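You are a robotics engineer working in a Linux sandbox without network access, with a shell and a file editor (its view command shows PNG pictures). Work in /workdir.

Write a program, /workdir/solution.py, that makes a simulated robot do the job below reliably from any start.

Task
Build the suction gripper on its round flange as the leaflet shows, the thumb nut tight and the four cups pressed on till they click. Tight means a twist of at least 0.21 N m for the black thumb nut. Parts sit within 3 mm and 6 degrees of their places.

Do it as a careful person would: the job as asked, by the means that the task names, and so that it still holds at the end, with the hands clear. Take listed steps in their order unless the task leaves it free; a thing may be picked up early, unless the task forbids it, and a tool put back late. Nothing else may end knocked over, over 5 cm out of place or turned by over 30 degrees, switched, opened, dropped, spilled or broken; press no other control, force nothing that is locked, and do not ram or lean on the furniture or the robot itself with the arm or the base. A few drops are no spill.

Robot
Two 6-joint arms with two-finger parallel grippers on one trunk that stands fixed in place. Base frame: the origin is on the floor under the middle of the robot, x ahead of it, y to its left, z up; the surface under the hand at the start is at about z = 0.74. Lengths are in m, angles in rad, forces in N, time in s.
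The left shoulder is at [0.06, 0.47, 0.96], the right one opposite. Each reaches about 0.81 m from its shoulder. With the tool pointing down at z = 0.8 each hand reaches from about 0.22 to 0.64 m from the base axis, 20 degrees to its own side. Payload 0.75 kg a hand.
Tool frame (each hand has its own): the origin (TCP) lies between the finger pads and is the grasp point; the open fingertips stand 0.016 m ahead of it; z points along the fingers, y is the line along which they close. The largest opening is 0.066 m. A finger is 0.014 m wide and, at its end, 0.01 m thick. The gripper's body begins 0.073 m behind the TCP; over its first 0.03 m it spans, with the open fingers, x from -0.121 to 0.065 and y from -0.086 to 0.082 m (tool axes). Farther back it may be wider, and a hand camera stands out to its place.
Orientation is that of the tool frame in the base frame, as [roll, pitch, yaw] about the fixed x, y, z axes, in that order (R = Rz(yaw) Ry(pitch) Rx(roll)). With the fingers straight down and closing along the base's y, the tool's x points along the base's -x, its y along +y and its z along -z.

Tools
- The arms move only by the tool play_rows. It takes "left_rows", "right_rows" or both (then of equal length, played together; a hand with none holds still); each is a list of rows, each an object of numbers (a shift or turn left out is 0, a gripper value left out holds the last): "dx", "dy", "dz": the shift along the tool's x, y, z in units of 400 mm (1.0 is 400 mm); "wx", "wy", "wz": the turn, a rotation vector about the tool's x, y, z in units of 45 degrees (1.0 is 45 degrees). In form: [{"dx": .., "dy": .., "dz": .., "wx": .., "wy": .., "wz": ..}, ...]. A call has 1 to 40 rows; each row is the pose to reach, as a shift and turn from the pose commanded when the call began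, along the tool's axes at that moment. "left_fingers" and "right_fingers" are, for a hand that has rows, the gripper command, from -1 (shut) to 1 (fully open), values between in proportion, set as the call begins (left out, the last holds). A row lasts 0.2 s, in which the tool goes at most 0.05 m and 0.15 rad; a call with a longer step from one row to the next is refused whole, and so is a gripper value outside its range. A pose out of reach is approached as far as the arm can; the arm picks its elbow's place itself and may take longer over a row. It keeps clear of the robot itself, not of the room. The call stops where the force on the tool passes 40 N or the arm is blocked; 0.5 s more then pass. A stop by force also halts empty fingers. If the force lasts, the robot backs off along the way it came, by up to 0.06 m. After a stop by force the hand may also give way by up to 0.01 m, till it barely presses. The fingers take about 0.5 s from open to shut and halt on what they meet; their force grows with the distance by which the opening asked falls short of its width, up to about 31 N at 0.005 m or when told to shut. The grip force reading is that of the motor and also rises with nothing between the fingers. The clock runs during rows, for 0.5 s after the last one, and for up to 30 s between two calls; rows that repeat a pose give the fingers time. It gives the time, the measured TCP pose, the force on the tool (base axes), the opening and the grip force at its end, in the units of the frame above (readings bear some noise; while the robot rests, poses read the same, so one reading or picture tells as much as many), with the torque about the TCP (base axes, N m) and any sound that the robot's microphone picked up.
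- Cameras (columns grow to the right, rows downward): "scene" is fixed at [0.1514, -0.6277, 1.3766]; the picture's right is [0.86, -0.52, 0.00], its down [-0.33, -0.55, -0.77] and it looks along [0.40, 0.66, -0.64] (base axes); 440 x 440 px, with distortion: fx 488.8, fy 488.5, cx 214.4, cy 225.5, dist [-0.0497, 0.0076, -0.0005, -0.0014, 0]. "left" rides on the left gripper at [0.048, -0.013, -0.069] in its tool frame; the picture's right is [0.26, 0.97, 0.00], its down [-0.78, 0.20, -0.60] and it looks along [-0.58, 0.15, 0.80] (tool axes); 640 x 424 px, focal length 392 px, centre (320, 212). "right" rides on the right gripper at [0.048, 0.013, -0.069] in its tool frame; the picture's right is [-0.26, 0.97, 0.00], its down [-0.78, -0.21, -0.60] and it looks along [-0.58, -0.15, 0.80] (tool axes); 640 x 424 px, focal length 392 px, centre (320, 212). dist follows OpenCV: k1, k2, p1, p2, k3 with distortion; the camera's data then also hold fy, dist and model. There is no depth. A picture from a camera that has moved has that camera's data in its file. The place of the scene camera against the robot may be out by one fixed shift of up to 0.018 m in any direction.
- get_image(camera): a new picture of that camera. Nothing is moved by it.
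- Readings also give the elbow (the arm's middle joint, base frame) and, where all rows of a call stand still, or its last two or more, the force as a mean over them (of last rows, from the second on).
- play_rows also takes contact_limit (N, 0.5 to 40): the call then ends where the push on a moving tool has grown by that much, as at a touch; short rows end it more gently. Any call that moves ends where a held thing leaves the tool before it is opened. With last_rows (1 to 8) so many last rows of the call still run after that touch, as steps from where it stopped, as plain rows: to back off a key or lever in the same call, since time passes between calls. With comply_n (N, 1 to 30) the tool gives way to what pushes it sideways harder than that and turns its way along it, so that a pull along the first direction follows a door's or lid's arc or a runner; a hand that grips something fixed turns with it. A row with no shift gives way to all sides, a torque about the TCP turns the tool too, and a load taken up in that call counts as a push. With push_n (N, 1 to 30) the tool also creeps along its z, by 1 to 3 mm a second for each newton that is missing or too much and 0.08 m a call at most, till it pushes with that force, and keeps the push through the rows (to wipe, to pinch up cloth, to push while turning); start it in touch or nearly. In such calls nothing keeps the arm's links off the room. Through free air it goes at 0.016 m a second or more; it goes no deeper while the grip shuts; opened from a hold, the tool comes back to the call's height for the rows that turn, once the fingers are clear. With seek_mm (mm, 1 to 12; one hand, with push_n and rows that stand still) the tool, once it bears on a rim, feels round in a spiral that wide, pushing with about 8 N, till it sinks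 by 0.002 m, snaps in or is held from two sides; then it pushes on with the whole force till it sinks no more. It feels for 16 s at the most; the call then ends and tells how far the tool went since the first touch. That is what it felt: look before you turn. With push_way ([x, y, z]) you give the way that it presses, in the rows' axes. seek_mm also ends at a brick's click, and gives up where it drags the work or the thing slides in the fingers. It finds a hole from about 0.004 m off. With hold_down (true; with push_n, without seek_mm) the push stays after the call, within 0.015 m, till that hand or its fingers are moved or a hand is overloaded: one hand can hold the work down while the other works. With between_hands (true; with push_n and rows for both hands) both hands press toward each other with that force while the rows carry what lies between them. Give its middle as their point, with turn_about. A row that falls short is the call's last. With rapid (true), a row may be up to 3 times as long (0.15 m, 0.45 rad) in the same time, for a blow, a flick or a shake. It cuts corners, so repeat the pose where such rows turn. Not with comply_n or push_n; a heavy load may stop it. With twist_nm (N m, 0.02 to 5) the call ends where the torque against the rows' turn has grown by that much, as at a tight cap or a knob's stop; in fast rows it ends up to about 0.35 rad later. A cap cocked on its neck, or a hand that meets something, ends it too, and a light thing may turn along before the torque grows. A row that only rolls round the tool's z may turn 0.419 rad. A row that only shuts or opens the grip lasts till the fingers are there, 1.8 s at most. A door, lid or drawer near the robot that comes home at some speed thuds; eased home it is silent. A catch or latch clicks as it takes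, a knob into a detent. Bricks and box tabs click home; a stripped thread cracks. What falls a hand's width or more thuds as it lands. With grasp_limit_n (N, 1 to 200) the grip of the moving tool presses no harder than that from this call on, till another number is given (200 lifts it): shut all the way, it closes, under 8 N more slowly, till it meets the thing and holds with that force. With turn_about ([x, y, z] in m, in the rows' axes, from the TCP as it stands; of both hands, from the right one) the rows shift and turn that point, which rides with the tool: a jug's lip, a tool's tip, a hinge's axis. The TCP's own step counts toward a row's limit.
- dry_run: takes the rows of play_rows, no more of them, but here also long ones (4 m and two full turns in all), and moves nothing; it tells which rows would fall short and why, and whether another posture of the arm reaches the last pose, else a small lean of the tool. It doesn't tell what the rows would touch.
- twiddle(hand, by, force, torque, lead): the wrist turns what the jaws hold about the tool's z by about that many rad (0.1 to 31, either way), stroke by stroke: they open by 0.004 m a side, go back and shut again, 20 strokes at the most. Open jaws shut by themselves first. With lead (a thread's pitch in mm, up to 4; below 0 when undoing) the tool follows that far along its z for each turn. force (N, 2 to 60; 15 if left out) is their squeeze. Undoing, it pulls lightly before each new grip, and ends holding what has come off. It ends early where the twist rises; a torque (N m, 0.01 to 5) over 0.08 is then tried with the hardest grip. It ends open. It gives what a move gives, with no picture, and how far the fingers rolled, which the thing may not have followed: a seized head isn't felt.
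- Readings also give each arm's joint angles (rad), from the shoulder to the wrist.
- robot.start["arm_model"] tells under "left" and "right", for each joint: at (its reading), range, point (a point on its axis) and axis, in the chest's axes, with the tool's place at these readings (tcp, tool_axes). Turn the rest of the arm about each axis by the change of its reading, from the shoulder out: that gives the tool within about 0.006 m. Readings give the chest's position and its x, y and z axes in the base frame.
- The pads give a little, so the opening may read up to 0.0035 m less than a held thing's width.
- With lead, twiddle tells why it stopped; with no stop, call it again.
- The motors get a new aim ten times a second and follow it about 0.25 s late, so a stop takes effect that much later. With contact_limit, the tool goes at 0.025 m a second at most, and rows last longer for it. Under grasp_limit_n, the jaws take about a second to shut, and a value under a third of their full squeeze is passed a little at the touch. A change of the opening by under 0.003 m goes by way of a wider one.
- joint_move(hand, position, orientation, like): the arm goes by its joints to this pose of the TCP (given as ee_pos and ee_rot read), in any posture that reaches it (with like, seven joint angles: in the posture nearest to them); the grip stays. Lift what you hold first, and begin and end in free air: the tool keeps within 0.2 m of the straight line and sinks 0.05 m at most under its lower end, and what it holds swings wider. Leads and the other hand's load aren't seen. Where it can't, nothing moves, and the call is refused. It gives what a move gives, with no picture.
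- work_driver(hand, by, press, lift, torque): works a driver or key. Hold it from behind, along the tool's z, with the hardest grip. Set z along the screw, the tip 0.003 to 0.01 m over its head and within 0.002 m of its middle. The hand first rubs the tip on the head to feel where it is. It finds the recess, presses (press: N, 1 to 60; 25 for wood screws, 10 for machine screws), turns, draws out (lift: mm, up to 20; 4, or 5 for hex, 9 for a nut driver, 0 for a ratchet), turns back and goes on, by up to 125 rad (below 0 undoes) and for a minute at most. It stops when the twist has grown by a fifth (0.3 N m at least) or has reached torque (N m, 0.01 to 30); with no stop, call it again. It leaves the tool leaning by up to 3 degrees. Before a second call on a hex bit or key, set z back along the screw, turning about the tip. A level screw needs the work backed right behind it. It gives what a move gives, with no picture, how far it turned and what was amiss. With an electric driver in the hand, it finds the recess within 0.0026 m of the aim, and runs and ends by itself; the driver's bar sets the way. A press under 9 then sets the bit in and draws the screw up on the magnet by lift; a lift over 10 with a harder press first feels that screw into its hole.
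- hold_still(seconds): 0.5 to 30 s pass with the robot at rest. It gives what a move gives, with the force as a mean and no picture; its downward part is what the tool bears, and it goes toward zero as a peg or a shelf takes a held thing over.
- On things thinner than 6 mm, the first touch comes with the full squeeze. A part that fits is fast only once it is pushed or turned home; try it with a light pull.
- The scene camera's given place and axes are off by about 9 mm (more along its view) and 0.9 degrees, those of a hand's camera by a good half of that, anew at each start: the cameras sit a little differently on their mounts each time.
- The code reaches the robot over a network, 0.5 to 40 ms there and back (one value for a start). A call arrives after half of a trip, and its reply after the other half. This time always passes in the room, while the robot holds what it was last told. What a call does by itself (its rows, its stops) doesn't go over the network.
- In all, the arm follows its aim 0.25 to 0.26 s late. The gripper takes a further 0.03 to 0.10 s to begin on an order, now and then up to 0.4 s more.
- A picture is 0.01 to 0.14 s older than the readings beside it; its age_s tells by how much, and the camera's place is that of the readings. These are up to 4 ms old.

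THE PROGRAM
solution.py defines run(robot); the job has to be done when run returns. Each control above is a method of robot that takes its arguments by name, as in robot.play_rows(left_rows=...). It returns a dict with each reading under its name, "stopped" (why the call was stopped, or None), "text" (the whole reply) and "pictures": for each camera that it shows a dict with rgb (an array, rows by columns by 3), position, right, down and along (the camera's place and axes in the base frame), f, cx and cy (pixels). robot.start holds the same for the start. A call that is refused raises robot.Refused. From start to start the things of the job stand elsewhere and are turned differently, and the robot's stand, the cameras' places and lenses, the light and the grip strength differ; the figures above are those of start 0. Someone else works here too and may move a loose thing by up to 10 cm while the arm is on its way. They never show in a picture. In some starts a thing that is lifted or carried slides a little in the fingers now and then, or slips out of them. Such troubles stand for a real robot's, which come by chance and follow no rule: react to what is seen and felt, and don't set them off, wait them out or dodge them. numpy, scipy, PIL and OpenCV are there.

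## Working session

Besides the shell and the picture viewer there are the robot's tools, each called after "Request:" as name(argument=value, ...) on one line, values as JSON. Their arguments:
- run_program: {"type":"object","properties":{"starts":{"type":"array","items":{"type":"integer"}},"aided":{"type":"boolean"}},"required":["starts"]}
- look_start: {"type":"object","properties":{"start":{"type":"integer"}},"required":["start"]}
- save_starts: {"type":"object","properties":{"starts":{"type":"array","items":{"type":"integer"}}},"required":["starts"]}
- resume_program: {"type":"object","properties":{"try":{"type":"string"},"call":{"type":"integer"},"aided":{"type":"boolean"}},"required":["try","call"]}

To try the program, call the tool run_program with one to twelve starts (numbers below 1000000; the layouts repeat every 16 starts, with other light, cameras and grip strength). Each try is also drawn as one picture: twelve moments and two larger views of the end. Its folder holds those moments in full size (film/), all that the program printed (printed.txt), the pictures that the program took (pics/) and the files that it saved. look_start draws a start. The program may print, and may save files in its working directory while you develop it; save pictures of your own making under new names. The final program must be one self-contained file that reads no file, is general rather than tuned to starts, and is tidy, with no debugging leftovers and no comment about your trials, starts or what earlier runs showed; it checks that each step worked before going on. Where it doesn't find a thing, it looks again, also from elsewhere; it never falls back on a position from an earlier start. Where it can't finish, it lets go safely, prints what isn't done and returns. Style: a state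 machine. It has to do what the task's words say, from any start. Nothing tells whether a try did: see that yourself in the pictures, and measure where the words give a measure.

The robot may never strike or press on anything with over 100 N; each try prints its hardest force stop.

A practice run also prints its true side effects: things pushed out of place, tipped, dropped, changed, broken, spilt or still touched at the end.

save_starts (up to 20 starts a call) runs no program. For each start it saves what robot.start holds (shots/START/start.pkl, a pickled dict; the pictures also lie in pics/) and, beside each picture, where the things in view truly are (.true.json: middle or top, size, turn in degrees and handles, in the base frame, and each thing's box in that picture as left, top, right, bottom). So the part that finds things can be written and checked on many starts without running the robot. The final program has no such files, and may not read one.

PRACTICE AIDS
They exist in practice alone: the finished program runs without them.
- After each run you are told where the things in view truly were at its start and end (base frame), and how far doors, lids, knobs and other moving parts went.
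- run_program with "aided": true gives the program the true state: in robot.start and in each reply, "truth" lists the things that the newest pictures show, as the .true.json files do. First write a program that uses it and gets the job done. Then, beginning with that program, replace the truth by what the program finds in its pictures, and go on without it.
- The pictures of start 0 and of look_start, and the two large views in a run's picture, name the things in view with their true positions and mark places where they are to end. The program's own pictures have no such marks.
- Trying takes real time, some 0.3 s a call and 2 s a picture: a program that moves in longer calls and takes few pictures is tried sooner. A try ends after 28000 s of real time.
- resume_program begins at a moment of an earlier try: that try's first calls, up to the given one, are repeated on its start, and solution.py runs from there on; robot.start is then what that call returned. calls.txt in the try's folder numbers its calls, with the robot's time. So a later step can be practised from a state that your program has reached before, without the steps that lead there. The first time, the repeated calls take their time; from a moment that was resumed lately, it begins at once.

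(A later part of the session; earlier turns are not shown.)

```bash
cd /workdir; cat src/k_job.py
```

```text
# ---------------------------------------------------------------- the job

# Where the left hand looks from (x, y, z, lean and roll in degrees); the right one mirrors it.
ROUNDS = [[(270, 320, 940, -15, 30), (280, 360, 920, -20, -45), (380, 230, 960, 5, -95), (470, 310, 900, -20, 30),
           (420, 120, 920, -20, 30), (500, 40, 930, 25, 105), (270, 30, 930, -15, -15)],
          [(300, 380, 960, -10, 100), (330, 300, 950, -5, -150), (450, 330, 930, -10, -30), (520, 220, 920, 0, 0),
           (400, 160, 950, 0, 150), (440, 50, 920, 5, -40), (320, 80, 940, 0, -120)]]
PARK = (300, 400, 1000, 0, 0)
SLIDES = np.array([(x, 0, z) for x in np.arange(-4.0, 5) for z in np.arange(-8.0, 11)])    # of a thing in the fingers
ROCKS = np.array([(x, y, 0) for x in np.linspace(-0.16, 0.16, 5) for y in np.linspace(-0.16, 0.16, 5)])     # of a cup
SPARE_ERRANDS = 10      # for the parts of one kind, beyond the three that each may need
MOST_STEPS = 1500
STEP = 2.5          # by which a part is lowered into its seat
STROKE = 5.4        # how far the hand rolls with the nut in one grip
SNUG, TIGHT = 0.13, 0.3     # twists in N m as they are read, which is some 0.04 more than reaches the nut


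class Job:
    """The state machine. Each state is a method that does one step, checks it and returns the next state."""

    def __init__(self, robot):
        self.robot = robot
        self.arms = {side: Arm(robot, side) for side in SHOULDER}
        self.scene = Scene(self.arms)
        self.planner = Planner(self.scene)
        self.seats = leaflet()
        self.errand = Errand()
        self.goal = Stance()        # where the held thing is to go
        self.hold = None            # its pose in the tool frame, as last measured
        self.gripped = None         # and as the fingers shut on it
        self.width = 0.0
        self.tries = 0              # to put it in its seat
        self.errands = Counter()    # how many were begun for each kind of part
        self.moves = Counter()      # how often each thing was put elsewhere on the table
        self.twists = []            # that the nut was given once it was down
        self.last_seen = None       # where a missing thing was
        self.searches = 0           # how far the search for it has got
        self.sought = Counter()     # how often a search was begun anew for each kind of part
        self.trouble = None

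    def run(self):
        state = self.survey
        for _ in range(MOST_STEPS):
            log("==", state.__name__, self.robot.n, 't %.0f' % self.robot.t)  # dev
            try:
                state = state()
            except (self.robot.Refused, ValueError) as error:
                import traceback; log(traceback.format_exc())  # dev
                self.trouble = str(error)
                for arm in self.arms.values():
                    arm.aim = arm.joints
                state = self.choose if self.hold is None else self.put_back
            if state is None:
                break
        undone = ", ".join(seat.kind for seat in self.seats if not seat.fast)
        print(f"Not done: {undone} ({self.trouble})." if undone else "The suction gripper is built.")
        if self.twists and max(self.twists) < TIGHT:
            print(f"The thumb nut may not be tight: the twist read only {max(self.twists):.2f} N m.")

    @property
    def arm(self):
        return self.errand.arm

    @property
    def thing(self):
        return self.errand.thing

    @property
    def flange(self):
        return self.scene.all("flange")[0]

    def loose(self, kind):
        return [thing for thing in self.scene.all(kind) if thing not in self.flange.group]

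    def nearest_arm(self, point):
        return min(self.arms.values(), key=lambda arm: reach_of(arm, point[:2]))

    # moving and looking

    def station(self, arm, x, y, z, lean, roll):
        side = 1 if arm.side == "left" else -1
        return arm.facing((x, side * y, z), deg(lean), deg(side * roll))

    def fly(self, arm, T, opening=None):
        """Takes the hand to T over the things. Returns whether it got there, and with what it held."""
        for clearance in (70, 100, 130):
            arrived = arm.move(*self.planner.way(arm, T, clearance + (25 if arm.load else 0)), opening=opening)
            if not arrived: log('  flight stopped', arm.reply['stopped'], state(arm))  # dev
            if arm.force[2] > 2 * PRESSING:
                log('  flight bears', state(arm))  # dev
                arm.move(drawn_in(arm, shifted(arm.tool, UP * 40), FARTHEST_WRIST))
                return False
            if arrived or self.slipped():
                return arrived and not self.slipped()
        return False

    def park(self, arm):
        T = self.station(arm, *PARK)
        if norm(gap(arm.tool, T)[:3]) > 40:
            self.fly(arm, T)

    def travel(self, arm, T, opening=None):
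        for other in self.arms.values():
            if other is not arm:
                self.park(other)
        return self.fly(arm, T, opening)

    def slipped(self):
        return self.hold is not None and abs(self.arm.opening - self.width) > 2.5

    def look(self, arm):
        """A picture. If that hand holds a thing, it is measured in the fingers and then blanked out."""
        view = arm.look()
        if self.hold is not None and arm is self.arm:
            thing = self.thing
            thing.put(view.tool @ self.gripped)
            spread, margin, tilts = (ROCKING, 0.05, ROCKS) if thing.kind == "cup" else (IN_HAND, 0.15, np.zeros((1, 3)))
            self.gripped = inv(view.tool) @ refit(thing, [view], thing.group, SLIDES, spread, margin,
                                                  view.tool[:3, :3], self.errand.grasp.spot, tilts)
            log('  in hand', gap(self.errand.grasp.hold @ pose(None, self.errand.grasp.spot), inv(view.tool) @ thing.pose @ pose(None, self.errand.grasp.spot)), 'w %.1f' % arm.opening)  # dev
            self.hold = inv(view.tool) @ thing.pose
            keep(view, self.scene.things + thing.group)  # dev
            view.cover(thing.group)
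        return view

    def look_round(self, stations):
        views = []
        for arm in self.arms.values():
            for station in stations:
                self.travel(arm, self.station(arm, *station), None if self.hold is not None else WIDEST)
                views.append(self.look(arm))
        return views

    def look_at(self, target, distance=270.0, arm=None, rolls=(-70, 0, 70)):
        """Views of a place from several sides."""
        arm = arm or self.nearest_arm(target)
        views = []
        for roll in rolls:
            self.travel(arm, self.planner.viewpoint(arm, target, deg(roll), distance),
                        None if self.hold is not None else WIDEST)
            views.append(self.look(arm))
        return views

    def view_work(self, arm=None):
        """Finds the flange again, with all that is on it. Returns close views of it, or none if it isn't found."""
        for _ in range(2):
            views = self.look_at(self.flange.middle, 200.0, arm)
            before = self.flange.pose  # dev
            if self.scene.regain(self.flange, views):
                self.scene.fit_frame(views)
                log('  work', gap(before, self.flange.pose)[[0, 1, 2, 5]], 'sup %.2f' % support(self.flange, views, self.scene.things)[0])  # dev
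                for v in views: keep(v, self.scene.things)  # dev
                return views
            for v in views: keep(v, self.scene.things)  # dev
            log('  work not found')  # dev
            if not any(self.scene.regain(self.flange, self.look_round(stations)) for stations in ROUNDS):
                break
        return []

    def sight_base(self, view):
        """Corrects the flange's pose by the view. Returns False if that shows it to be gone."""
        before = self.flange.pose  # dev
        there = self.scene.follow_up(self.flange, [view])
        log('  flange', there, gap(before, self.flange.pose)[[0, 1, 2, 5]], 'sup %.2f' % support(self.flange, [view], self.scene.things)[0])  # dev
        if there:
            self.scene.fit_frame([view])
        return there or shown(self.flange, view, self.scene.things)[0] < FEW

    def look_past(self):
        """A picture of the flange, with the held part moved aside for it if that is in the way."""
        arm, start, view = self.arm, self.arm.tool, self.look(self.arm)
        if shown(self.flange, view, self.scene.things)[0] < FEW:
            sides = grid(60, 20)
            sides = sides[(sides[:, 0] <= 20) & (sides[:, 0] >= min(280 - start[0, 3], 0))]
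            in_sight = np.minimum(shown(self.flange, view, self.scene.things, -sides), 2.5 * FEW)
            aside = sides[(in_sight - norm(sides, axis=1) / 4).argmax()] + 10 * UP
            log('  aside', aside, in_sight.max())  # dev
            arm.move(drawn_in(arm, shifted(start, aside), FARTHEST_WRIST))
            if not self.slipped():
                view = self.look(arm)
                arm.move(start)
        return view

    def lose(self, thing):
        """The state that looks for a thing which isn't where it was."""
        if thing.kind == "flange":
            return self.find_base
        if thing in self.scene.things:
            self.scene.things.remove(thing)
        self.last_seen, self.searches = thing.middle, 0
        return self.find

    def let_go(self, opening):
        """Opens the fingers and draws them back."""
        self.hold, self.arm.load = None, 0.0
        self.arm.grip(opening)
        for distance in (15, 45):
            self.arm.move(backed(self.arm.tool, distance), pace=15)

    # states: finding things and planning

    def survey(self):
        """Looks round the table, a second time from other sides if a thing is missing."""
        views = [arm.view(self.robot.start["pictures"][side]) for side, arm in self.arms.items()]
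        for arm in self.arms.values():
            arm.jump(self.station(arm, *PARK))
        for view in [view for view in views if view.burnt_out]:
            print(f"The {view.side} camera's pictures are burnt out, so that hand stays parked.")
            views.remove(view)
            del self.arms[view.side]
        if not self.arms:
            return self.give_up("neither hand's camera shows anything")
        for stations in ROUNDS:
            views += self.look_round(stations)
            self.scene.study(views)
            for t in self.scene.things: log('  ', t.kind, t.middle.round(1), 'lean %.0f' % math.degrees(lean_of(t.pose)))  # dev
            if not self.scene.missing():
                break
        return self.choose

    def find(self):
        """Looks for what is missing: near where it was, round the flange, all over the table, from other sides."""
        if self.searches == 0:
            views = self.look_at(np.r_[self.last_seen[:2], TABLE])
        elif self.searches == 1:
            views = self.look_at(self.flange.middle, 200.0, rolls=(-130, -45, 45, 130))
        else:
            views = self.look_round(ROUNDS[self.searches % 2])
        self.scene.review(views)
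        for view in views:
            view.explain(self.scene.things)
        known = list(self.scene.things)  # dev
        for kind in self.scene.missing():
            self.scene.search(kind, views, thorough=kind in GRASPS)
        for thing in self.scene.things[len(known):]:  # dev
            log('   found', thing.kind, thing.middle.round(1), 'lean %.0f' % math.degrees(lean_of(thing.pose)))  # dev
        for v in views: keep(v, self.scene.things)  # dev
        self.searches += 1
        return self.find if self.scene.missing() and self.searches < 4 else self.choose

    def find_base(self):
        """Looks for the flange, which may also lie aslant on a part."""
        found = self.view_work() or self.scene.regain_aslant(self.flange, self.look_at(self.flange.middle))
        return self.choose if found else self.give_up("the flange is not seen standing anywhere")

    def choose(self):
        """Picks the next step of the leaflet and an errand that serves it."""
        seat = next((seat for seat in self.seats if not seat.fast), None)
        if seat is None:
            return self.inspect
        self.errands[seat.kind] += 1
        if not self.scene.all("flange"):
            return self.give_up("the flange is nowhere to be seen")
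        if not (seat.part or self.loose(seat.kind)):
            self.sought[seat.kind] += 1
            self.searches = 1
            return self.find if self.sought[seat.kind] < 3 else self.give_up(f"no {seat.kind} is to be seen")
        if self.errands[seat.kind] > 3 * KINDS[seat.kind].count + SPARE_ERRANDS:
            return self.give_up(f"the {seat.kind} would not go on")
        dump(self)  # dev
        if seat.part and seat.kind == "cup":
            self.errand = replace(self.planner.pressing(seat.part), seat=seat)
            return self.press
        self.errand = self.plan(seat)
        log('  errand', desc(self.errand))  # dev
        if self.errand.cost < math.inf:
            return self.approach
        if seat.part:
            self.errand, self.tries = Errand(arm=self.nearest_arm(seat.part.middle), thing=seat.part, seat=seat), 0
            return self.screw
        return self.give_up(f"no hand can take the {seat.kind} to its place")

    def plan(self, seat):
        planner, flange, errand = self.planner, self.flange, Errand()
        far = reach_of(self.nearest_arm(flange.middle), flange.middle[:2]) > 560
        if flange.tipped or self.moves[flange] < (3 if far else 0 if flange.riders else 1):
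            errand = planner.move_flange([part for kind in GRASPS for part in self.loose(kind)])
        if errand.cost < math.inf or seat.part:
            return errand
        things = self.loose(seat.kind)
        seats = [other for other in self.seats if other.kind == seat.kind and not other.part]
        errand = planner.direct(things, seats)
        for worth_it, extra, helps in ((EASY, 1, [lambda thing: planner.bring(thing, seats)]),
                                       (HARD, EASY, [planner.make_room, planner.shove,
                                                     lambda thing: planner.fetch_flange(thing, seats),
                                                     lambda thing: planner.drag_flange(thing, seats)])):
            for find_help, thing in product(helps if errand.cost > worth_it else (), things):
                other = find_help(thing)
                log('    so far', desc(errand), '| other', desc(other))  # dev
                errand = cheapest([errand, replace(other, cost=other.cost + extra + 6 * self.moves[other.thing])])
        return errand

    # states: taking a thing

    def approach(self):
        """Brings the hand over the thing and looks till that is seen to lie still."""
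        arm, thing, take = self.arm, self.thing, self.errand.take
        if take.thing is not None and not thing.riders:
            thing.pose = take.thing
< truncated lines 302-358 >
...any():
            arm.move(shifted(arm.tool, shift), pace=8)
        self.goal = errand.take
        return self.lift if errand.shift is None else self.leave

    def lift(self):
        arm = self.arm
        for height in (20, 40):
            if not self.slipped():
                arm.move(drawn_in(arm, shifted(arm.tool, UP * height), FARTHEST_WRIST), pace=height / 2)
        if self.slipped():
            return self.recover
        self.look(arm)
        return self.aim

    def aim(self):
        """Works out how the hand is to bring the thing where it goes, as it now holds it."""
        arm, errand = self.arm, self.errand
        grasp = replace(errand.grasp, hold=self.hold)
        if errand.seat:
            self.goal = self.planner.mounting(arm, self.thing, grasp, errand.seat)
        else:
            self.goal = self.planner.leaving(arm, self.thing, grasp, errand.spot, errand.attitudes)
        if self.goal.tool is None:
            return self.put_back
        return self.align if errand.seat else self.set_down

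    def shove(self):
        arm, start = self.arm, self.errand.take.tool
        self.planner.tried.append(start)
        arm.grip(0)
        if self.lower(start, (30, 10, 3), start[:3, 2]) < 3:
            for share in (0.25, 0.5, 0.75, 1):
                if not arm.move(shifted(start, share * self.errand.shift), pace=5, contact_limit=15):
                    break
                log('    shove', err(arm, shifted(start, share * self.errand.shift)), state(arm))  # dev
        arm.move(backed(arm.tool, 60), pace=15)
        return self.lose(self.thing)

    def recover(self):
        """The thing has left the fingers, or has turned in them."""
        arm, thing = self.arm, self.thing
        log('  slipped', state(arm))  # dev
        seat, turned = self.errand.seat, arm.opening > 2
        if seat and norm(self.off_seat()[:2]) < 12 and not (turned and self.off_seat()[2] > seat.entry + 4):
            self.goal.opening = min(self.width + 16, WIDEST)
            return self.release
        if turned:
            self.width = arm.opening
            return self.put_back
        T = arm.tool @ self.hold
        thing.put(pose(rot_z(heading(T[:3, 0])), np.r_[T[:2, 3], TABLE]))
        self.scene.things += thing.group
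        self.let_go(WIDEST)
        return self.lose(thing)

    # states: putting it down

    def put_back(self):
        """Gives the errand up: the thing goes to an open spot if there is one, else to where it came from."""
        self.goal = take = self.errand.take
        self.planner.tried.append(take.tool)
        if self.thing.kind != "flange":
            grasp = replace(self.errand.grasp, hold=self.hold)
            stance = self.planner.unloading(self.arm, self.thing, grasp, take.thing[:3, :3])
            self.goal = take if stance.tool is None else stance
        return self.set_down

    def set_down(self):
        arm, goal = self.arm, self.goal
        if not self.travel(arm, shifted(goal.thing @ inv(self.hold), UP * 40)):
            if self.slipped():
                return self.recover
            if goal is not self.errand.take:
                self.goal = self.errand.take
                return self.set_down
        self.look(arm)
        self.lower(self.planner.over_floor(goal.thing @ inv(self.hold), self.width)[0], (30, 21, 13, 7, 3), -UP)
        return self.leave

    def leave(self):
        """Lets the thing go on the table and looks whether it stands there."""
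        arm, thing, goal = self.arm, self.thing, self.goal
        self.moves[thing] += 1
        thing.put(pose(goal.thing[:3, :3], np.r_[(arm.tool @ self.hold)[:2, 3], goal.thing[2, 3]]))
        thing.tipped = lean_of(thing.pose) > 0.05
        self.scene.things += thing.group
        self.let_go(goal.opening)
        view = self.look(arm)
        before = thing.middle  # dev
        there = self.scene.track(thing, [view])
        log('  set down', there, (thing.middle - before).round(1), 'sup %.2f' % support(thing, [view], self.scene.things)[0]); keep(view, self.scene.things)  # dev
        return self.choose if there and abs(thing.pose[2, 2]) > 0.99 else self.lose(thing)

    # states: mounting it

    def over_seat(self, height):
        """The pose of the hand that has the held part this high above its seat."""
        seat = self.planner.seat_pose(self.errand.seat)
        turn = heading(self.goal.thing[:3, 0]) - heading(seat[:3, 0])
        turn -= wrap(turn, math.pi) if self.thing.shape.period else 0
        return shifted(seat, UP * height) @ pose(rot_z(turn)) @ inv(self.hold)

    def off_seat(self):
        """How the held part is shifted from its seat."""
        return (self.arm.tool @ self.hold - self.planner.seat_pose(self.errand.seat))[:3, 3]

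    def align(self):
        """Brings the part over its seat, measuring both in the same pictures."""
        arm, seat = self.arm, self.errand.seat
        self.tries += 1
        if self.tries > 4:
            self.planner.tried.append(self.goal.tool)
            return self.put_back
        for height in (35, 14):
            if not self.travel(arm, self.over_seat(seat.entry + height)):
                return self.recover if self.slipped() else self.align
            view = self.look_past() if height == 35 else self.look(arm)
            if self.slipped():
                return self.recover
            if not self.sight_base(view):
                found = self.view_work(arm)
                return self.recover if self.slipped() else self.aim if found else self.put_back
        return self.hover

    def hover(self):
        """Lowers the part till it is just over the rim."""
        arm, entry = self.arm, self.errand.seat.entry
        arm.move(self.over_seat(entry + 9), pace=8)
        for height in (6, 4, 2.5, 2, 2, 2):
            arm.steer(self.over_seat(entry + height), self.hold[:3, 3])
            log('    down', height, err(arm, self.over_seat(entry + height), self.hold[:3, 3]), 'fz %.1f' % arm.force[2])  # dev
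            if self.off_seat()[2] < entry + 3.5 and norm(self.off_seat()[:2]) < 0.5:
                break
        return self.insert

    def wiggle(self, stalls, inside):
        """Swings for a part that has got stuck so many times: ever wider rings over a rim, small ones once it is in."""
        turns = np.arange(12) * 2 * math.pi / 10 + stalls
        radius = (1.0 if inside else 0.5 + 0.7 * stalls) * np.minimum(np.arange(12)[::-1], 1)
        yaw = 0.02 * stalls * np.sin(1.5 * turns) * np.sign(radius) * bool(self.thing.shape.period)
        return np.c_[radius * np.cos(turns), radius * np.sin(turns), np.zeros((12, 3)), yaw]

    def insert(self):
        """Lowers the part step by step under a light push, and wiggles it wherever it gets stuck."""
        arm, seat = self.arm, self.errand.seat
        arm.clicked, stalls, inside = False, 0, False
        for _ in range(40):
            height = self.off_seat()[2]
            if not inside and height < seat.entry - 3.5:
                inside = True
                self.flange.put(shifted(self.flange.pose, self.off_seat() * (1, 1, 0)))
            push = 4.0 * stalls if inside and seat.kind == "cup" else 0.0
            swings = self.wiggle(stalls, inside) if stalls else np.zeros((1, 6))
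            arm.steer(self.over_seat(height - STEP), self.hold[:3, 3], push, swings)
            log('  step', stalls, err(arm, self.over_seat(0), self.hold[:3, 3]), state(arm), tail(arm))  # dev
            height, sunk = self.off_seat()[2], height - self.off_seat()[2]
            stalls = stalls + 1 if sunk < 0.4 * STEP and arm.force[2] > TOUCHING else 0
            if self.slipped():
                return self.recover
            if seat.kind == "cup" and (arm.clicked or stalls > 1 and height < seat.enough):
                return self.release
            if FORCE.get('loose') and seat.kind == 'cup' and height < 4: FORCE['loose'] -= 1; return self.release  # dev
            if stalls > 4 or height < (-5 if seat.kind == "cup" else seat.enough if stalls else 2):
                break
        return self.draw_out if seat.kind == "cup" else self.judge

    def judge(self):
        """Looks whether the part has gone far enough into its seat to be let go."""
        seat = self.errand.seat
        seen = self.sight_base(self.look(self.arm))
        off = self.off_seat()
        log('  off', off.round(1))  # dev
        if seat.entry + 1.5 < off[2] < seat.entry + 6:
            self.deepen(off[2] - seat.entry)
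        caught = seat.kind == "nut" and off[2] >= 3     # on the thread, where a pull would lift the flange
        if off[2] > seat.enough or norm(off[:2]) > (8 if caught else 4) or not (seen or caught or self.tries > 2):
            return self.draw_out
        return self.turn_over if seat.kind == "nut" and not caught else self.release

    def deepen(self, early):
        """A part that met the rim so much too early is farther from the camera than it looks."""
        ray = (self.hold - self.arm.mount())[:3, 3]
        self.gripped = self.hold = shifted(self.hold, early * ray / -(self.arm.tool[2, :3] @ ray))

    def draw_out(self):
        arm = self.arm
        for height in (0.5, 1):
            arm.move(shifted(arm.tool, UP * height * max(self.errand.seat.entry + 12 - self.off_seat()[2], 0)), pace=6)
        return self.align

    def turn_over(self):
        """A nut that slides down the stud without catching is upside down; it goes back to the table to be righted."""
        self.draw_out()
        take, flip = self.errand.take, flipped(self.thing.kind)
        self.hold, self.gripped, take.thing = self.hold @ flip, self.gripped @ flip, take.thing @ flip
        return self.put_back

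    def release(self):
        """Lets the part go and checks that it is in its seat."""
        arm, thing, seat = self.arm, self.thing, self.errand.seat
        self.let_go(self.goal.opening)
        thing.pose, thing.tipped = self.planner.seat_pose(seat), False
        self.scene.things.append(thing)
        self.flange.riders.append(thing)
        self.planner.tried.clear()
        seat.part, seat.fast = thing, arm.clicked if seat.kind == "cup" else seat.kind != "nut"
        return self.check([seat], arm) or self.choose

    def check(self, seats, arm=None):
        """Looks at the parts in these seats, twice if need be. Returns the state that deals with one that is amiss."""
        for _ in range(2):
            views = self.view_work(arm)
            heights = {seat: self.height_of(seat, views) for seat in seats}
            log('  CHECK', [(seat.kind, round(h, 1)) for seat, h in heights.items()])  # dev
            seats = [seat for seat in seats if heights[seat] > seat.rests]
            if not seats:
                return None
        part = self.vacate(seats[0])
        return self.choose if heights[seats[0]] < math.inf else self.lose(part)

    def vacate(self, seat):
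        """Counts the part in that seat as loose again, and returns it."""
        part, seat.part, seat.fast = seat.part, None, False
        self.flange.riders.remove(part)
        return part

    def height_of(self, seat, views):
        """How far above its seat the views show the part; infinite if they don't show it there."""
        seat.part.pose = self.planner.seat_pose(seat)
        return self.scene.height_over(seat.part, views, seat.entry + 4)

    def press(self):
        """Presses with the shut fingers on a cup that sits loose on its barb, till it clicks."""
        arm, cup, seat = self.arm, self.thing, self.errand.seat
        offset, arm.clicked, push = inv(cup.pose) @ self.errand.take.tool, False, 0
        if self.travel(arm, backed(cup.pose @ offset, 30), WIDEST) and self.sight_base(self.look(arm)):
            arm.grip(0)
            T = cup.pose @ offset
            self.lower(T, (10, 3), -UP)
            while not arm.clicked and push <= 12 and arm.tool[2, 3] > T[2, 3] - 16:
                height = arm.tool[2, 3]
                arm.steer(shifted(T, UP * (height - STEP - T[2, 3])), TIP, push)
                log('  press', push, err(arm, T), state(arm), tail(arm))  # dev
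                push += 3 * (arm.tool[2, 3] > height - 0.4 * STEP)
            arm.move(shifted(arm.tool, UP * 40), pace=10)
        seat.fast = arm.clicked
        return self.choose if seat.fast else self.lose(self.vacate(seat))

    # states: the nut

    def around_nut(self):
        """The pose for a stroke, with the hand rolled back as far as it goes."""
        q = self.arm.joints_for(pose(None, self.planner.seat_pose(self.errand.seat)[:3, 3]) @ inv(SCREWING.hold))
        return self.arm.tool_at(np.r_[q[:5], -STROKE / 2])

    def grip_nut(self):
        """Looks at the nut and shuts the fingers on it. Returns whether they hold it."""
        arm = self.arm
        self.tries += 1
        if not self.travel(arm, backed(self.around_nut(), 30), SCREWING.width + 16):
            return False
        if not self.sight_base(self.look(arm)):
            self.view_work(arm)
            return False
        if self.lower(self.around_nut(), (10, 3), -UP) < 3:
            arm.grip(0)
            log('  shut', err(arm, self.around_nut()), state(arm))  # dev
            if SCREWING.fits(arm.opening):
                return True
        self.leave_nut()
        return False

    def leave_nut(self):
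        self.arm.grip(SCREWING.width + 16)
        self.arm.move(backed(self.arm.tool, 30), pace=15)

    def screw(self):
        """Turns the nut down by one stroke, or till the twist rises while the wrist has room to tighten it."""
        if self.tries > 16:
            return self.check([self.errand.seat], self.arm) or self.choose
        if self.grip_nut():
            for quarters_left in (3, 2, 1, 0):
                if self.arm.roll(STROKE / 4, 0.14, 4) > SNUG and quarters_left:
                    return self.tighten
            self.leave_nut()
        return self.screw

    def tighten(self):
        """Twists the nut tight, pressing the flange ever harder onto the mat so that it doesn't turn along."""
        arm, seat = self.arm, self.errand.seat
        for push in (8, 13, 17):
            twist = arm.roll(0.4, 0.05, push)
            if not SNUG < twist < TIGHT:
                break
        self.leave_nut()
        if twist < SNUG:
            return self.screw
        height = self.height_of(seat, self.view_work(arm))
        log('  TIGHT', twist, height)  # dev
        if height < 2.5:
            self.twists.append(twist)
            seat.fast = twist >= TIGHT or len(self.twists) > 2
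        return self.choose

    # states: the end

    def inspect(self):
        return self.check([seat for seat in self.seats if seat.kind in ("frame", "nut", "cup")]) or self.finish

    def give_up(self, why):
        self.trouble = why
        return self.finish

    def finish(self):
        for arm in self.arms.values():
            self.park(arm)


def run(robot):
    Job(robot).run()
```

```bash
cd /workdir; sed -n 1,330p src/h_plan.py
```

```text
# ---------------------------------------------------------------- grasps and where they fit


def patch(x0, x1, y0, y1, z, spacing):
    xs, ys = (np.linspace(a, b, 2 + int((b - a) / spacing)) for a, b in ((x0, x1), (y0, y1)))
    return np.array([(x, y, z) for x in xs for y in ys])


def finger_section(z):
    """The bounds of a finger in x and y at that z. Its end takes up 14 by 10 mm, which is more than shows of it."""
    x0, x1, y0, y1 = (np.interp(z, (-58, 16.2), ends) for ends in ((-28.4, -1.6), (23, 7), (7.4, 0), (34.7, 2)))
    return min(x0, -7), x1, y0, max(y1, 10)


FINGER_POINTS = np.vstack([patch(*finger_section(z), z, 5 + (16 - z) / 6)
                           for z in (16.2, 12, 7, 1, -6, -14, -24, -35, -46, -58)])
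BODY_POINTS = np.vstack([patch(-121, 65, -86, 86, -73, 16), outline(-121, 65, -86, 86, -103, 25)[:, :3],
                         patch(28, 66, -36, 36, -57, 14)] + [ring(0, 0, z, 55, 25)[:, :3] for z in (-150, -200, -240)])
FARTHEST_WRIST = 594.0
LEAST_ROOM = 1.5
SHOVE = 40.0
STANDOFF = 30.0     # how much farther off than before a grasp the hand looks before a shove
LIFTS_WITHIN = 535.0        # the leverage up to which a shoulder can raise the flange
FLANGE_WEIGHT = 5.2
EASY, HARD = 7.0, 20.0      # costs: of an errand that needs no second thought, and of one that is a last resort


def hand_points(opening):
    return np.vstack([*both_fingers(FINGER_POINTS, opening), BODY_POINTS])


def between_fingers(point):
    """Whether that point of the tool frame is in the gap between the shut fingers, or close by it."""
    x0, x1, _, y1 = finger_section(point[2])
    return x0 - 6 < point[0] < x1 + 6 and abs(point[1]) < y1


@dataclass(eq=False)
class Grasp:
    hold: np.ndarray    # the thing's pose in the tool frame
    spot: tuple         # the point of it that is between the pads
    width: float
    cost: float         # what speaks against it
    exact: bool         # whether the thing can be mounted in this grasp
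    give: float         # by how much the fingers may stop short

    def fits(self, opening):
        return -3.5 < opening - self.width < 1.5


def grasps(spot, pad, width, slants, steepest, cost=0.0, turn=0.0, give=2.0, low=False):
    """Grasps with a spot of the thing at the pad point, the hand slanting by these angles about its closing line.

    For a low thing the pad point changes over to the corner of the pad that the slant brings down.
    """
    found = []
    for slant in slants:
        R = rot_z(turn) @ rot_y(deg(slant)) @ DOWN
        point = np.array(pad) * (-1 if low and (0 < slant < 50 or slant < -50) else 1, 1, 1)
        found.append(Grasp(inv(pose(R, spot - R @ point)), spot, width, cost, abs(slant) <= steepest, give))
    return found


SLANTS = np.arange(-60, 61, 7.5)
GRASPS = {
    "pin": grasps((0, 0, 20.5), (3.3, 0, 13.7), 7.8, SLANTS, 53, give=3.2)
    + grasps((0, 0, 15), (3.3, 0, 13.7), 7.8, (-90, -70, 70, 90), -1, 1.0),
    "gasket": [grasp for x in (0, -14, 14, -29, 29) for grasp in
               grasps((x, 0, 1.5), (4, 0, 15.5), 33.6, SLANTS[2:-2], 23 - abs(x), abs(x) / 15, give=2.5, low=True)],
    "frame": [grasp for x in (0, -18, 18) for grasp in
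              grasps((x, 0, 6), (3.3, 0, 13), 31.8, SLANTS[2:-2], 15 - abs(x), abs(x) / 12, low=True)]
    + [grasp for y in (-36, -28, 28, 36) for grasp in
       grasps((55, y, 6), (3.3, 0, 13), 19.8, SLANTS[2:-2], -1, abs(y) / 10, deg(90), low=True)],
    "washer": grasps((0, 0, 1.5), (4.5, 0, 15.5), 24, SLANTS[2:-2], 23, give=2.5, low=True),
    "nut": grasps((0, 0, 7.5), (3, 0, 12), 31.6, SLANTS, 30, low=True)
    + grasps((0, 0, 9), (3, 0, 12), 31.6, np.r_[67.5:293:7.5], -1, 1.0),
    "cup": grasps((0, 0, 27), (2, 0, -1), 31, SLANTS, 38, give=8.0)
    + grasps((0, 0, 6), (3.3, 0, 13), 16.7, np.r_[120:241:7.5], -1, 1.0),
    "flange": grasps((0, 0, 28), (2, 0, 6), 39.8, SLANTS[2:-2], -1)
    + [grasp for turn in range(0, 180, 30) for z in (62, 69) for grasp in
       grasps((0, 0, z), (3.3, 0, 11), 7.4, SLANTS[2:-2:2], -1, z / 15, deg(turn))],
}
BY_THE_NUT = [grasp for turn in range(0, 180, 30) for grasp in
              grasps((0, 0, 70), (3, 0, 12), 31.6, SLANTS[4:-4:2], -1, 0.0, deg(turn))]
SCREWING = grasps((0, 0, 10), (0, 0, 12), 31.6, [0], 0)[0]      # the nut is on the axis that the hand rolls about
ON_ITS_SIDE = {"pin": deg(90), "nut": deg(98), "cup": deg(100)}     # how far a thing is tilted to be laid down
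ALL_ROUND = np.arange(0, 2 * math.pi, deg(15))
UPRIGHT = [rot_z(turn) for turn in ALL_ROUND]
ASLANT = [R @ rot_y(deg(tilt)) for R in UPRIGHT for tilt in (-35, 35)]      # from which a nut drops upright


def ways_to_leave(thing):
    """Choices of rotations to put the thing down in. One that lies may take several moves to be stood up."""
    choices, lean = [UPRIGHT], lean_of(thing.pose)
    if thing.kind in ON_ITS_SIDE and lean > deg(50):
        choices += [[rot_z(turn + half) @ rot_y(sign * ON_ITS_SIDE[thing.kind]) for half in (0, math.pi)
                     for sign in (-1, 1)] for turn in ALL_ROUND[:12:3]]
        choices += [[R @ DOWN for R in UPRIGHT]] if lean > deg(120) else [ASLANT] * (thing.kind == "nut")
    return choices


def spins(kind):
    """The turns about its own axis that leave a thing looking the same."""
    return (0, math.pi) if SHAPES[kind].period else ALL_ROUND


def likenesses(thing):
    """All poses in which the thing would look as it does."""
    T = thing.pose
    if not thing.shape.period:
        T = T @ pose(rot_z(math.atan2(T[2, 1], T[2, 0])))   # one of the spins is to have a level y
    ways = [T, T @ flipped(thing.kind)] if thing.kind in BOTH_WAYS_UP else [T]
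    return [way @ pose(rot_z(spin)) for way in ways if len(ways) == 1 or way[2, 2] > -0.3 for spin in spins(thing.kind)]


def backed(T, distance):
    return shifted(T, -distance * T[:3, 2])


def wrist_of(arm, T):
    return T[:3, 3] - WRIST_TO_TCP * T[:3, 2] - SHOULDER[arm.side] - arm.errors[:3]


def strain(arm, T):
    """What speaks against a pose of the hand: its lean, a stretched arm, joints near their limits."""
    lean, reach = math.pi - lean_of(T), norm(wrist_of(arm, T))
    if lean > deg(56) or reach > FARTHEST_WRIST:
        return math.inf
    slack = arm.slack(T)
    if slack < 0.1:
        return math.inf
    return (lean / deg(22)) ** 2 + (max(reach - 530, 0) / 25) ** 2 + 4 * max(0.6 - slack, 0) ** 2


def drawn_in(arm, T, reach, farthest_x=math.inf):
    """The pose, brought nearer to the shoulder till the wrist is within that reach."""
    T = shifted(T, (min(farthest_x - T[0, 3], 0), 0, 0))
    while norm(wrist_of(arm, T)) > reach and norm(wrist_of(arm, T)[:2]) > 100:
        T = shifted(T, -3 * unit(wrist_of(arm, T) * (1, 1, 0)))
    return T


def leverage(arm, T):
    """A measure of the torque that the hand and its load put on the shoulder."""
    return 0.7 * norm(wrist_of(arm, T)[:2]) + 0.3 * reach_of(arm, T[:2, 3])


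def reach_of(arm, xy):
    return norm(xy - SHOULDER[arm.side][:2], axis=-1)


def stretch(arm, spots):
    """What speaks against the arm putting a thing down at each of the spots."""
    return np.maximum(reach_of(arm, spots) - 520, 0) ** 2 / 2500


@dataclass
class Stance:
    """Poses of the hand and the thing, how far the fingers are to open there, and what speaks against it."""
    cost: float = math.inf
    tool: np.ndarray = None
    thing: np.ndarray = None
    opening: float = 0.0


@dataclass(eq=False)
class Seat:
    """Where a part belongs on the flange or the frame."""
    kind: str
    base: str
    place: tuple
    entry: float        # how far above its seat the part meets the hole, stud or barb
    enough: float       # how near to its seat it has to be brought before it is let go
    rests: float = 2.5  # and how near it has to lie afterwards
    part: Thing = None
    fast: bool = False  # whether the part is done with: seated, clicked on or tightened


def leaflet():
    return ([Seat("pin", "flange", (x, 0, 28), 14, 10.5) for x in (-HOLE_X, HOLE_X)]
            + [Seat("gasket", "flange", (0, 0, 42), 32, 8), Seat("frame", "flange", (0, 0, 46), 28, 5),
               Seat("washer", "flange", (0, 0, 58), 16, 9), Seat("nut", "flange", (0, 0, 62), 12, 9.5, 10.5)]
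            + [Seat("cup", "frame", (x, y, 25.2), 11, 4, 7) for x, y in BARBS])


@dataclass
class Errand:
    """A thing to be taken to its seat or to a spot on the table, or only dragged; without a grasp it is shoved."""
    cost: float = math.inf
    arm: Arm = None
    thing: Thing = None
    grasp: Grasp = None
    take: Stance = None
    seat: Seat = None
    spot: np.ndarray = None
    attitudes: list = None      # the rotations that the thing may be given there
    left: np.ndarray = None     # and its pose as planned
    shift: np.ndarray = None    # by which it is dragged or shoved


def cheapest(options):
    return min(options, key=lambda option: option.cost)


@contextmanager
def supposing(thing, T):
    """Puts the thing at that pose for a while, in thought."""
    start = thing.pose
    thing.put(T)
    yield
    thing.put(start)


class Planner:
    """Finds errands, and poses for them that are in reach and keep clear of everything."""

    def __init__(self, scene):
        self.scene = scene
        self.tried = []     # poses of the hand that were of no avail

    @property
    def arms(self):
        return list(self.scene.arms.values())

    def seat_pose(self, seat):
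        base = self.scene.all(seat.base)[0].pose
        return pose(rot_z(heading(base[:3, 0])), apply(base, seat.place))

    # stances

    def over_floor(self, T, opening):
        """The pose, drawn back as far as it takes to keep the fingertips off the floor; and how far that is."""
        points = apply(T, np.vstack(both_fingers(FINGER_POINTS, opening)))
        short = max((self.scene.floor(points) + 0.7 - points[:, 2]).max(), 0) / -T[2, 2]
        return backed(T, short), short

    def crowding(self, T, opening, ignored=()):
        """What speaks against the hand being at T and backing away from there."""
        points = apply(T, hand_points(opening))
        body = points[-len(BODY_POINTS):]
        room = min(self.scene.room(np.vstack([points - back * T[:3, 2] for back in (0, 25, 55)]), ignored),
                   (body[:, 2] - self.scene.floor(body)).min() - 4)
        again = sum(3 * (opening > 0) + 4 * (norm(gap(T, old)[3:]) < 0.3)
                    for old in self.tried if norm(T[:3, 3] - old[:3, 3]) < 25)
        return math.inf if room < LEAST_ROOM else max(9 - room, 0) ** 2 / 10 + again

    def stance(self, arm, grasp, poses, bound, ignored=(), clear_by=0.0):
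        """The best way to hold a thing in one of these poses, if one costs less than the bound."""
        best, tools = Stance(bound), [T @ inv(grasp.hold) for T in poses]
        for cost, k in sorted((strain(arm, T), k) for k, T in enumerate(tools)):
            for spare, back in ((16, 0), (10, 0), (6, 0), (10, 1.2)):
                if cost >= best.cost:
                    break
                opening = min(grasp.width + spare, WIDEST)
                T, short = self.over_floor(backed(tools[k], back), opening)
                short += back
                if short <= grasp.give:
                    crowding = self.crowding(shifted(T, UP * clear_by), opening, ignored)
                    best = cheapest([best, Stance(cost + short / 3 + back + crowding, T, poses[k], opening)])
        return best if best.tool is not None else Stance()

    def taking(self, arm, thing, grasp, bound=math.inf):
        return self.stance(arm, grasp, likenesses(thing), bound)

    def mounting(self, arm, thing, grasp, seat, bound=math.inf):
        poses = [self.seat_pose(seat) @ pose(rot_z(spin)) for spin in spins(seat.kind)]
        if seat.kind == "pin":      # the stud doesn't fit between fingers that hold a pin
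            stud = apply(self.scene.all("flange")[0].pose, UP * STUD_TOP)
            poses = [T for T in poses if not between_fingers(apply(grasp.hold @ inv(T), stud))]
        return self.stance(arm, grasp, poses, bound, thing.group, 7.0)

    def leaving(self, arm, thing, grasp, xy, rotations, bound=math.inf):
        return self.stance(arm, grasp, [resting(thing.kind, R, xy, TABLE) for R in rotations], bound, thing.group)

    def unloading(self, arm, thing, grasp, R):
        """A way to put the held thing down in the open nearby: upright, or else tilted as by that rotation."""
        spots, costs = self.open_spots(thing)
        spot = spots[(costs + stretch(arm, spots)).argmin()]
        stance = self.leaving(arm, thing, grasp, spot, UPRIGHT, HARD)
        if stance.tool is None:
            stance = self.leaving(arm, thing, grasp, spot, [turn @ R for turn in UPRIGHT], HARD)
        return stance

    def pressing(self, cup):
        """The errand that sets the shut fingertips on a cup."""
        top, errands = apply(cup.pose, UP * cup.shape.height), []
        for arm, lean, roll in product(self.arms, (0, 12, 24, 36), ALL_ROUND[::3]):
            R = arm.facing(top, deg(lean), roll)[:3, :3]
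            T = pose(R, top - R @ TIP)
            errands.append(Errand(strain(arm, T) + self.crowding(T, 0, [cup]), arm, cup, None, Stance(0, T)))
        return cheapest(errands)

    def drags(self, thing, ways, farthest):
        """The shifts along those ways by which the thing can be dragged over the mat through free room."""
        shifts, skin, foot = [np.zeros(3)], np.vstack([member.skin for member in thing.group]), thing.skin
        shortest = 10 if self.scene.room(skin, thing.group) >= 0 else 25
        for way in ways:
            for shift in np.arange(shortest, farthest + 1, 5)[:, None] * way:
                if self.scene.room(skin + shift, thing.group) < 4 or self.scene.floor(foot + shift, 4).max() > TABLE:
                    break
                shifts.append(shift)
        return np.array(shifts)

    def drag_in(self, arm, thing, T):
        """The shift that brings a heavy thing, held from T, as near to lifting reach as may be."""
        turns = np.radians([0, -20, 20, -40, 40, -60, 60]) if leverage(arm, T) > LIFTS_WITHIN else ()
        shifts = self.drags(thing, [rot_z(turn) @ -unit(wrist_of(arm, T) * (1, 1, 0)) for turn in turns], 70)
        return min(shifts, key=lambda shift: max(leverage(arm, shifted(T, shift)), LIFTS_WITHIN) + norm(shift) / 10)

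    # errands

    def direct(self, things, seats, bound=math.inf):
        """The best errand that takes one of the things to one of the seats, if one costs less than the bound."""
        best = Errand(bound)
        for grasp in sorted((g for g in GRASPS[seats[0].kind] if g.exact), key=lambda g: g.hold[2, 2]):
            for arm in self.arms:
                takes = [self.taking(arm, thing, grasp, best.cost) for thing in things]
                take, thing = min(zip(takes, things), key=lambda pair: pair[0].cost)
                for seat in seats if take.cost < best.cost else ():
                    cost = take.cost + grasp.cost
                    cost += self.mounting(arm, thing, grasp, seat, best.cost - cost).cost
                    best = cheapest([best, Errand(cost, arm, thing, grasp, take, seat)])
        return best

    def to_spots(self, thing, arm, spots, costs, choices=(UPRIGHT,)):
        """Errands that take the thing to a few of the best spots, each of which has its cost.

        There is one for each choice of the rotations that it may be given.
```

```bash
cd /workdir; sed -n 298,362p src/k_job.py; grep -n "def way" -A40 src/h_plan.py; ls runs | tail -12; sed -n 225,262p runs/041_start1046/calls.txt | cut -c1-300
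```

```text
        """Brings the hand over the thing and looks till that is seen to lie still."""
        arm, thing, take = self.arm, self.thing, self.errand.take
        if take.thing is not None and not thing.riders:
            thing.pose = take.thing
        planned, offset = thing.middle, inv(thing.pose) @ take.tool
        standoff, opening = (0, take.opening) if self.errand.grasp else (STANDOFF, WIDEST)
        for distance in (60, 30, 28, 26):
            if not self.travel(arm, backed(take.tool, distance + standoff), opening):
                self.planner.tried.append(take.tool)
                return self.lose(thing)
            before = thing.middle
            view = self.look(arm)
            there = shown(thing, view, self.scene.things)[0] <= GLIMPSE or self.scene.track(thing, [view])
            log('  seen', there, (thing.middle - before).round(1), 'sup %.2f' % support(thing, [view], self.scene.things)[0]); keep(view, self.scene.things)  # dev
            if not there:
                self.scene.glaring.append(thing.middle)
                return self.lose(thing)
            if norm(thing.middle - planned) > 5:
                break
            take.tool, take.thing = self.planner.over_floor(thing.pose @ offset, take.opening)[0], thing.pose
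            if distance < 60 and norm(thing.middle - before) < 1.5:
                return self.grasp if self.errand.grasp else self.shove
        return self.choose

    def lower(self, T, steps, way):
        """Brings the hand down to T along that way, in steps that take up its errors, or till it meets something.

        Returns how far it is short.
        """
        arm = self.arm
        for distance in steps + (0, 0, 0):
            if not arm.move(shifted(T, -distance * way), pace=8):
                return math.inf
            log('    down', distance, err(arm, shifted(T, -distance * way)), 'fz %.1f' % arm.force[2])  # dev
            short = gap(arm.tool, T)[:3] @ way
            if short < 1 or short > distance + 1 and arm.force[2] + arm.load > PRESSING:
                break
        return short

    def grasp(self):
        arm, thing, take, grasp = self.arm, self.thing, self.errand.take, self.errand.grasp
        if self.lower(take.tool, (10, 3), take.tool[:3, 2]) < grasp.give:
            arm.grip(0)
            log('  shut', err(arm, take.tool), state(arm))  # dev
            if grasp.fits(arm.opening):
                planned, found = inv(take.tool) @ thing.pose, inv(arm.tool) @ thing.pose
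                self.hold = self.gripped = shifted(planned, (found - planned)[:3, 3] * (1, 0, 1))
                self.width, self.tries, arm.clicked = arm.opening, 0, False
                self.scene.things = [other for other in self.scene.things if other not in thing.group]
                return self.drag if thing.kind == "flange" else self.lift
        self.planner.tried.append(take.tool)
        self.let_go(take.opening)
        return self.lose(thing)

    def drag(self):
        """Slides the flange over the mat: out of the way, or nearer if it is too far out for the arm to lift."""
        arm, errand = self.arm, self.errand
        shift = self.planner.drag_in(arm, self.thing, arm.tool) if errand.shift is None else errand.shift
        log('  drag', shift, leverage(arm, arm.tool))  # dev
        arm.load, errand.take.thing = FLANGE_WEIGHT, shifted(errand.take.thing, shift)
        if shift.any():
            arm.move(shifted(arm.tool, shift), pace=8)
        self.goal = errand.take
        return self.lift if errand.shift is None else self.leave

94:def ways_to_leave(thing):
95-    """Choices of rotations to put the thing down in. One that lies may take several moves to be stood up."""
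96-    choices, lean = [UPRIGHT], lean_of(thing.pose)
97-    if thing.kind in ON_ITS_SIDE and lean > deg(50):
98-        choices += [[rot_z(turn + half) @ rot_y(sign * ON_ITS_SIDE[thing.kind]) for half in (0, math.pi)
99-                     for sign in (-1, 1)] for turn in ALL_ROUND[:12:3]]
100-        choices += [[R @ DOWN for R in UPRIGHT]] if lean > deg(120) else [ASLANT] * (thing.kind == "nut")
101-    return choices
102-
103-
104-def spins(kind):
105-    """The turns about its own axis that leave a thing looking the same."""
106-    return (0, math.pi) if SHAPES[kind].period else ALL_ROUND
107-
108-
109-def likenesses(thing):
110-    """All poses in which the thing would look as it does."""
111-    T = thing.pose
112-    if not thing.shape.period:
113-        T = T @ pose(rot_z(math.atan2(T[2, 1], T[2, 0])))   # one of the spins is to have a level y
114-    ways = [T, T @ flipped(thing.kind)] if thing.kind in BOTH_WAYS_UP else [T]
115-    return [way @ pose(rot_z(spin)) for way in ways if len(ways) == 1 or way[2, 2] > -0.3 for spin in spins(thing.kind)]
116-
117-
118-def backed(T, distance):
119-    return shifted(T, -distance * T[:3, 2])
120-
121-
122-def wrist_of(arm, T):
123-    return T[:3, 3] - WRIST_TO_TCP * T[:3, 2] - SHOULDER[arm.side] - arm.errors[:3]
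124-
125-
126-def strain(arm, T):
127-    """What speaks against a pose of the hand: its lean, a stretched arm, joints near their limits."""
128-    lean, reach = math.pi - lean_of(T), norm(wrist_of(arm, T))
129-    if lean > deg(56) or reach > FARTHEST_WRIST:
130-        return math.inf
131-    slack = arm.slack(T)
132-    if slack < 0.1:
133-        return math.inf
134-    return (lean / deg(22)) ** 2 + (max(reach - 530, 0) / 25) ** 2 + 4 * max(0.6 - slack, 0) ** 2
--
509:    def way(self, arm, goal, clearance):
510-        """Poses that take the hand up, that far over what is on the table, and down to the goal."""
511-        start = arm.tool
512-        twist = gap(start, goal)
513-        if norm(twist[:2]) < 45 and norm(twist[3:]) < 0.3 and norm(twist[:2]) < 10 + abs(twist[2]):
514-            return [goal]
515-        line_of_flight = np.linspace(start[:2, 3], goal[:2, 3], 20)
516-        tops = [thing.skin[:, 2].max() for thing in self.scene.things
517-                if norm(line_of_flight - thing.middle[:2], axis=1).min() < thing.shape.radius + 150]
518-        cruise, reach = max(tops + [TABLE + 45]) + clearance, 540 if arm.load else 570
519-        ends = [shifted(T, UP * max(cruise - T[2, 3], 0)) for T in (start, goal)]
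520-        return [drawn_in(arm, ends[0], FARTHEST_WRIST), drawn_in(arm, ends[0], reach, 540),
521-                drawn_in(arm, ends[1], reach, 540), drawn_in(arm, ends[1], FARTHEST_WRIST), goal]
522-
523-    def viewpoint(self, arm, target, roll, distance):
524-        """A pose from which the camera has the target just ahead of the fingers, as far as the arm allows."""
525-        poses = []
526-        for lean in (-15, 0, 15, 30):
527-            T = arm.facing(target, deg(lean), roll)
528-            T = shifted(T, target - apply(T @ arm.mount(), (0, -0.2 * distance, distance)))
529-            T[:3, 3] = np.clip(T[:3, 3], (260, -420, TABLE + 150), (540, 420, math.inf))
530-            poses.append(T)
531-        return drawn_in(arm, min(poses, key=lambda T: max(norm(wrist_of(arm, T)), 570)), 570)
532-
533-    def free_spots(self, thing, *more):
534-        """Spots on the mat, and how far the thing would there be from the others."""
535-        spots = np.array([(x, y) for x in np.arange(265, 530, 10.0) for y in np.arange(-380, 381, 10.0)] + list(more))
536-        free = cv2.distanceTransform((self.scene.open & (self.scene.heights == 0)).astype(np.uint8), cv2.DIST_L2, 3)
537-        cells = np.rint((spots - CHART_FROM) / CELL).astype(int)
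538-        room = free[cells[:, 1], cells[:, 0]] * CELL
539-        for other in self.scene.things:
540-            if other not in thing.group:
541-                shadow = cv2.convexHull(other.skin[:, :2].astype(np.float32))
542-                room = np.minimum(room, [-cv2.pointPolygonTest(shadow, spot, True) for spot in spots.tolist()])
543-        return spots, room - max(member.shape.radius for member in thing.group)
544-
545-    def open_spots(self, thing):
546-        """Spots on the mat, and what speaks against leaving the part at each."""
547-        spots, room = self.free_spots(thing)
548-        costs = np.where(room > 8, np.maximum(45 - room, 0) ** 2 / 400, math.inf)
549-        costs += np.maximum(300 - spots[:, 0], 0) / 25 + norm(spots - thing.middle[:2], axis=1) / 500
040_start1040
040_start1041
040_start1042
040_start1043
040_start1044
040_start166
041_start1039
041_start1042
041_start1046
041_start1047
041_start1048
041_start1050
225 418.9 s play_rows
226 419.8 s play_rows
227 421.4 s play_rows
228 422.5 s play_rows
229 424.1 s play_rows
230 424.1 s get_image
231 433.1 s play_rows
232 435.4 s play_rows
233 438.0 s play_rows
234 439.5 s play_rows
235 447.8 s play_rows
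236 450.2 s play_rows
237 452.1 s play_rows
238 454.4 s play_rows
239 456.7 s play_rows
240 458.8 s play_rows
241 460.3 s play_rows
242 461.5 s play_rows
243 463.2 s play_rows
244 465.0 s play_rows
245 466.7 s play_rows
246 469.2 s play_rows
247 470.6 s play_rows
248 472.0 s play_rows
249 473.4 s play_rows
250 474.7 s play_rows
251 476.2 s play_rows
252 476.2 s get_image
253 477.4 s play_rows
254 478.3 s play_rows
255 479.9 s play_rows
256 480.8 s play_rows
257 482.1 s play_rows
258 482.2 s get_image
259 488.5 s play_rows
260 488.5 s get_image
261 491.7 s play_rows
262 493.0 s play_rows
```

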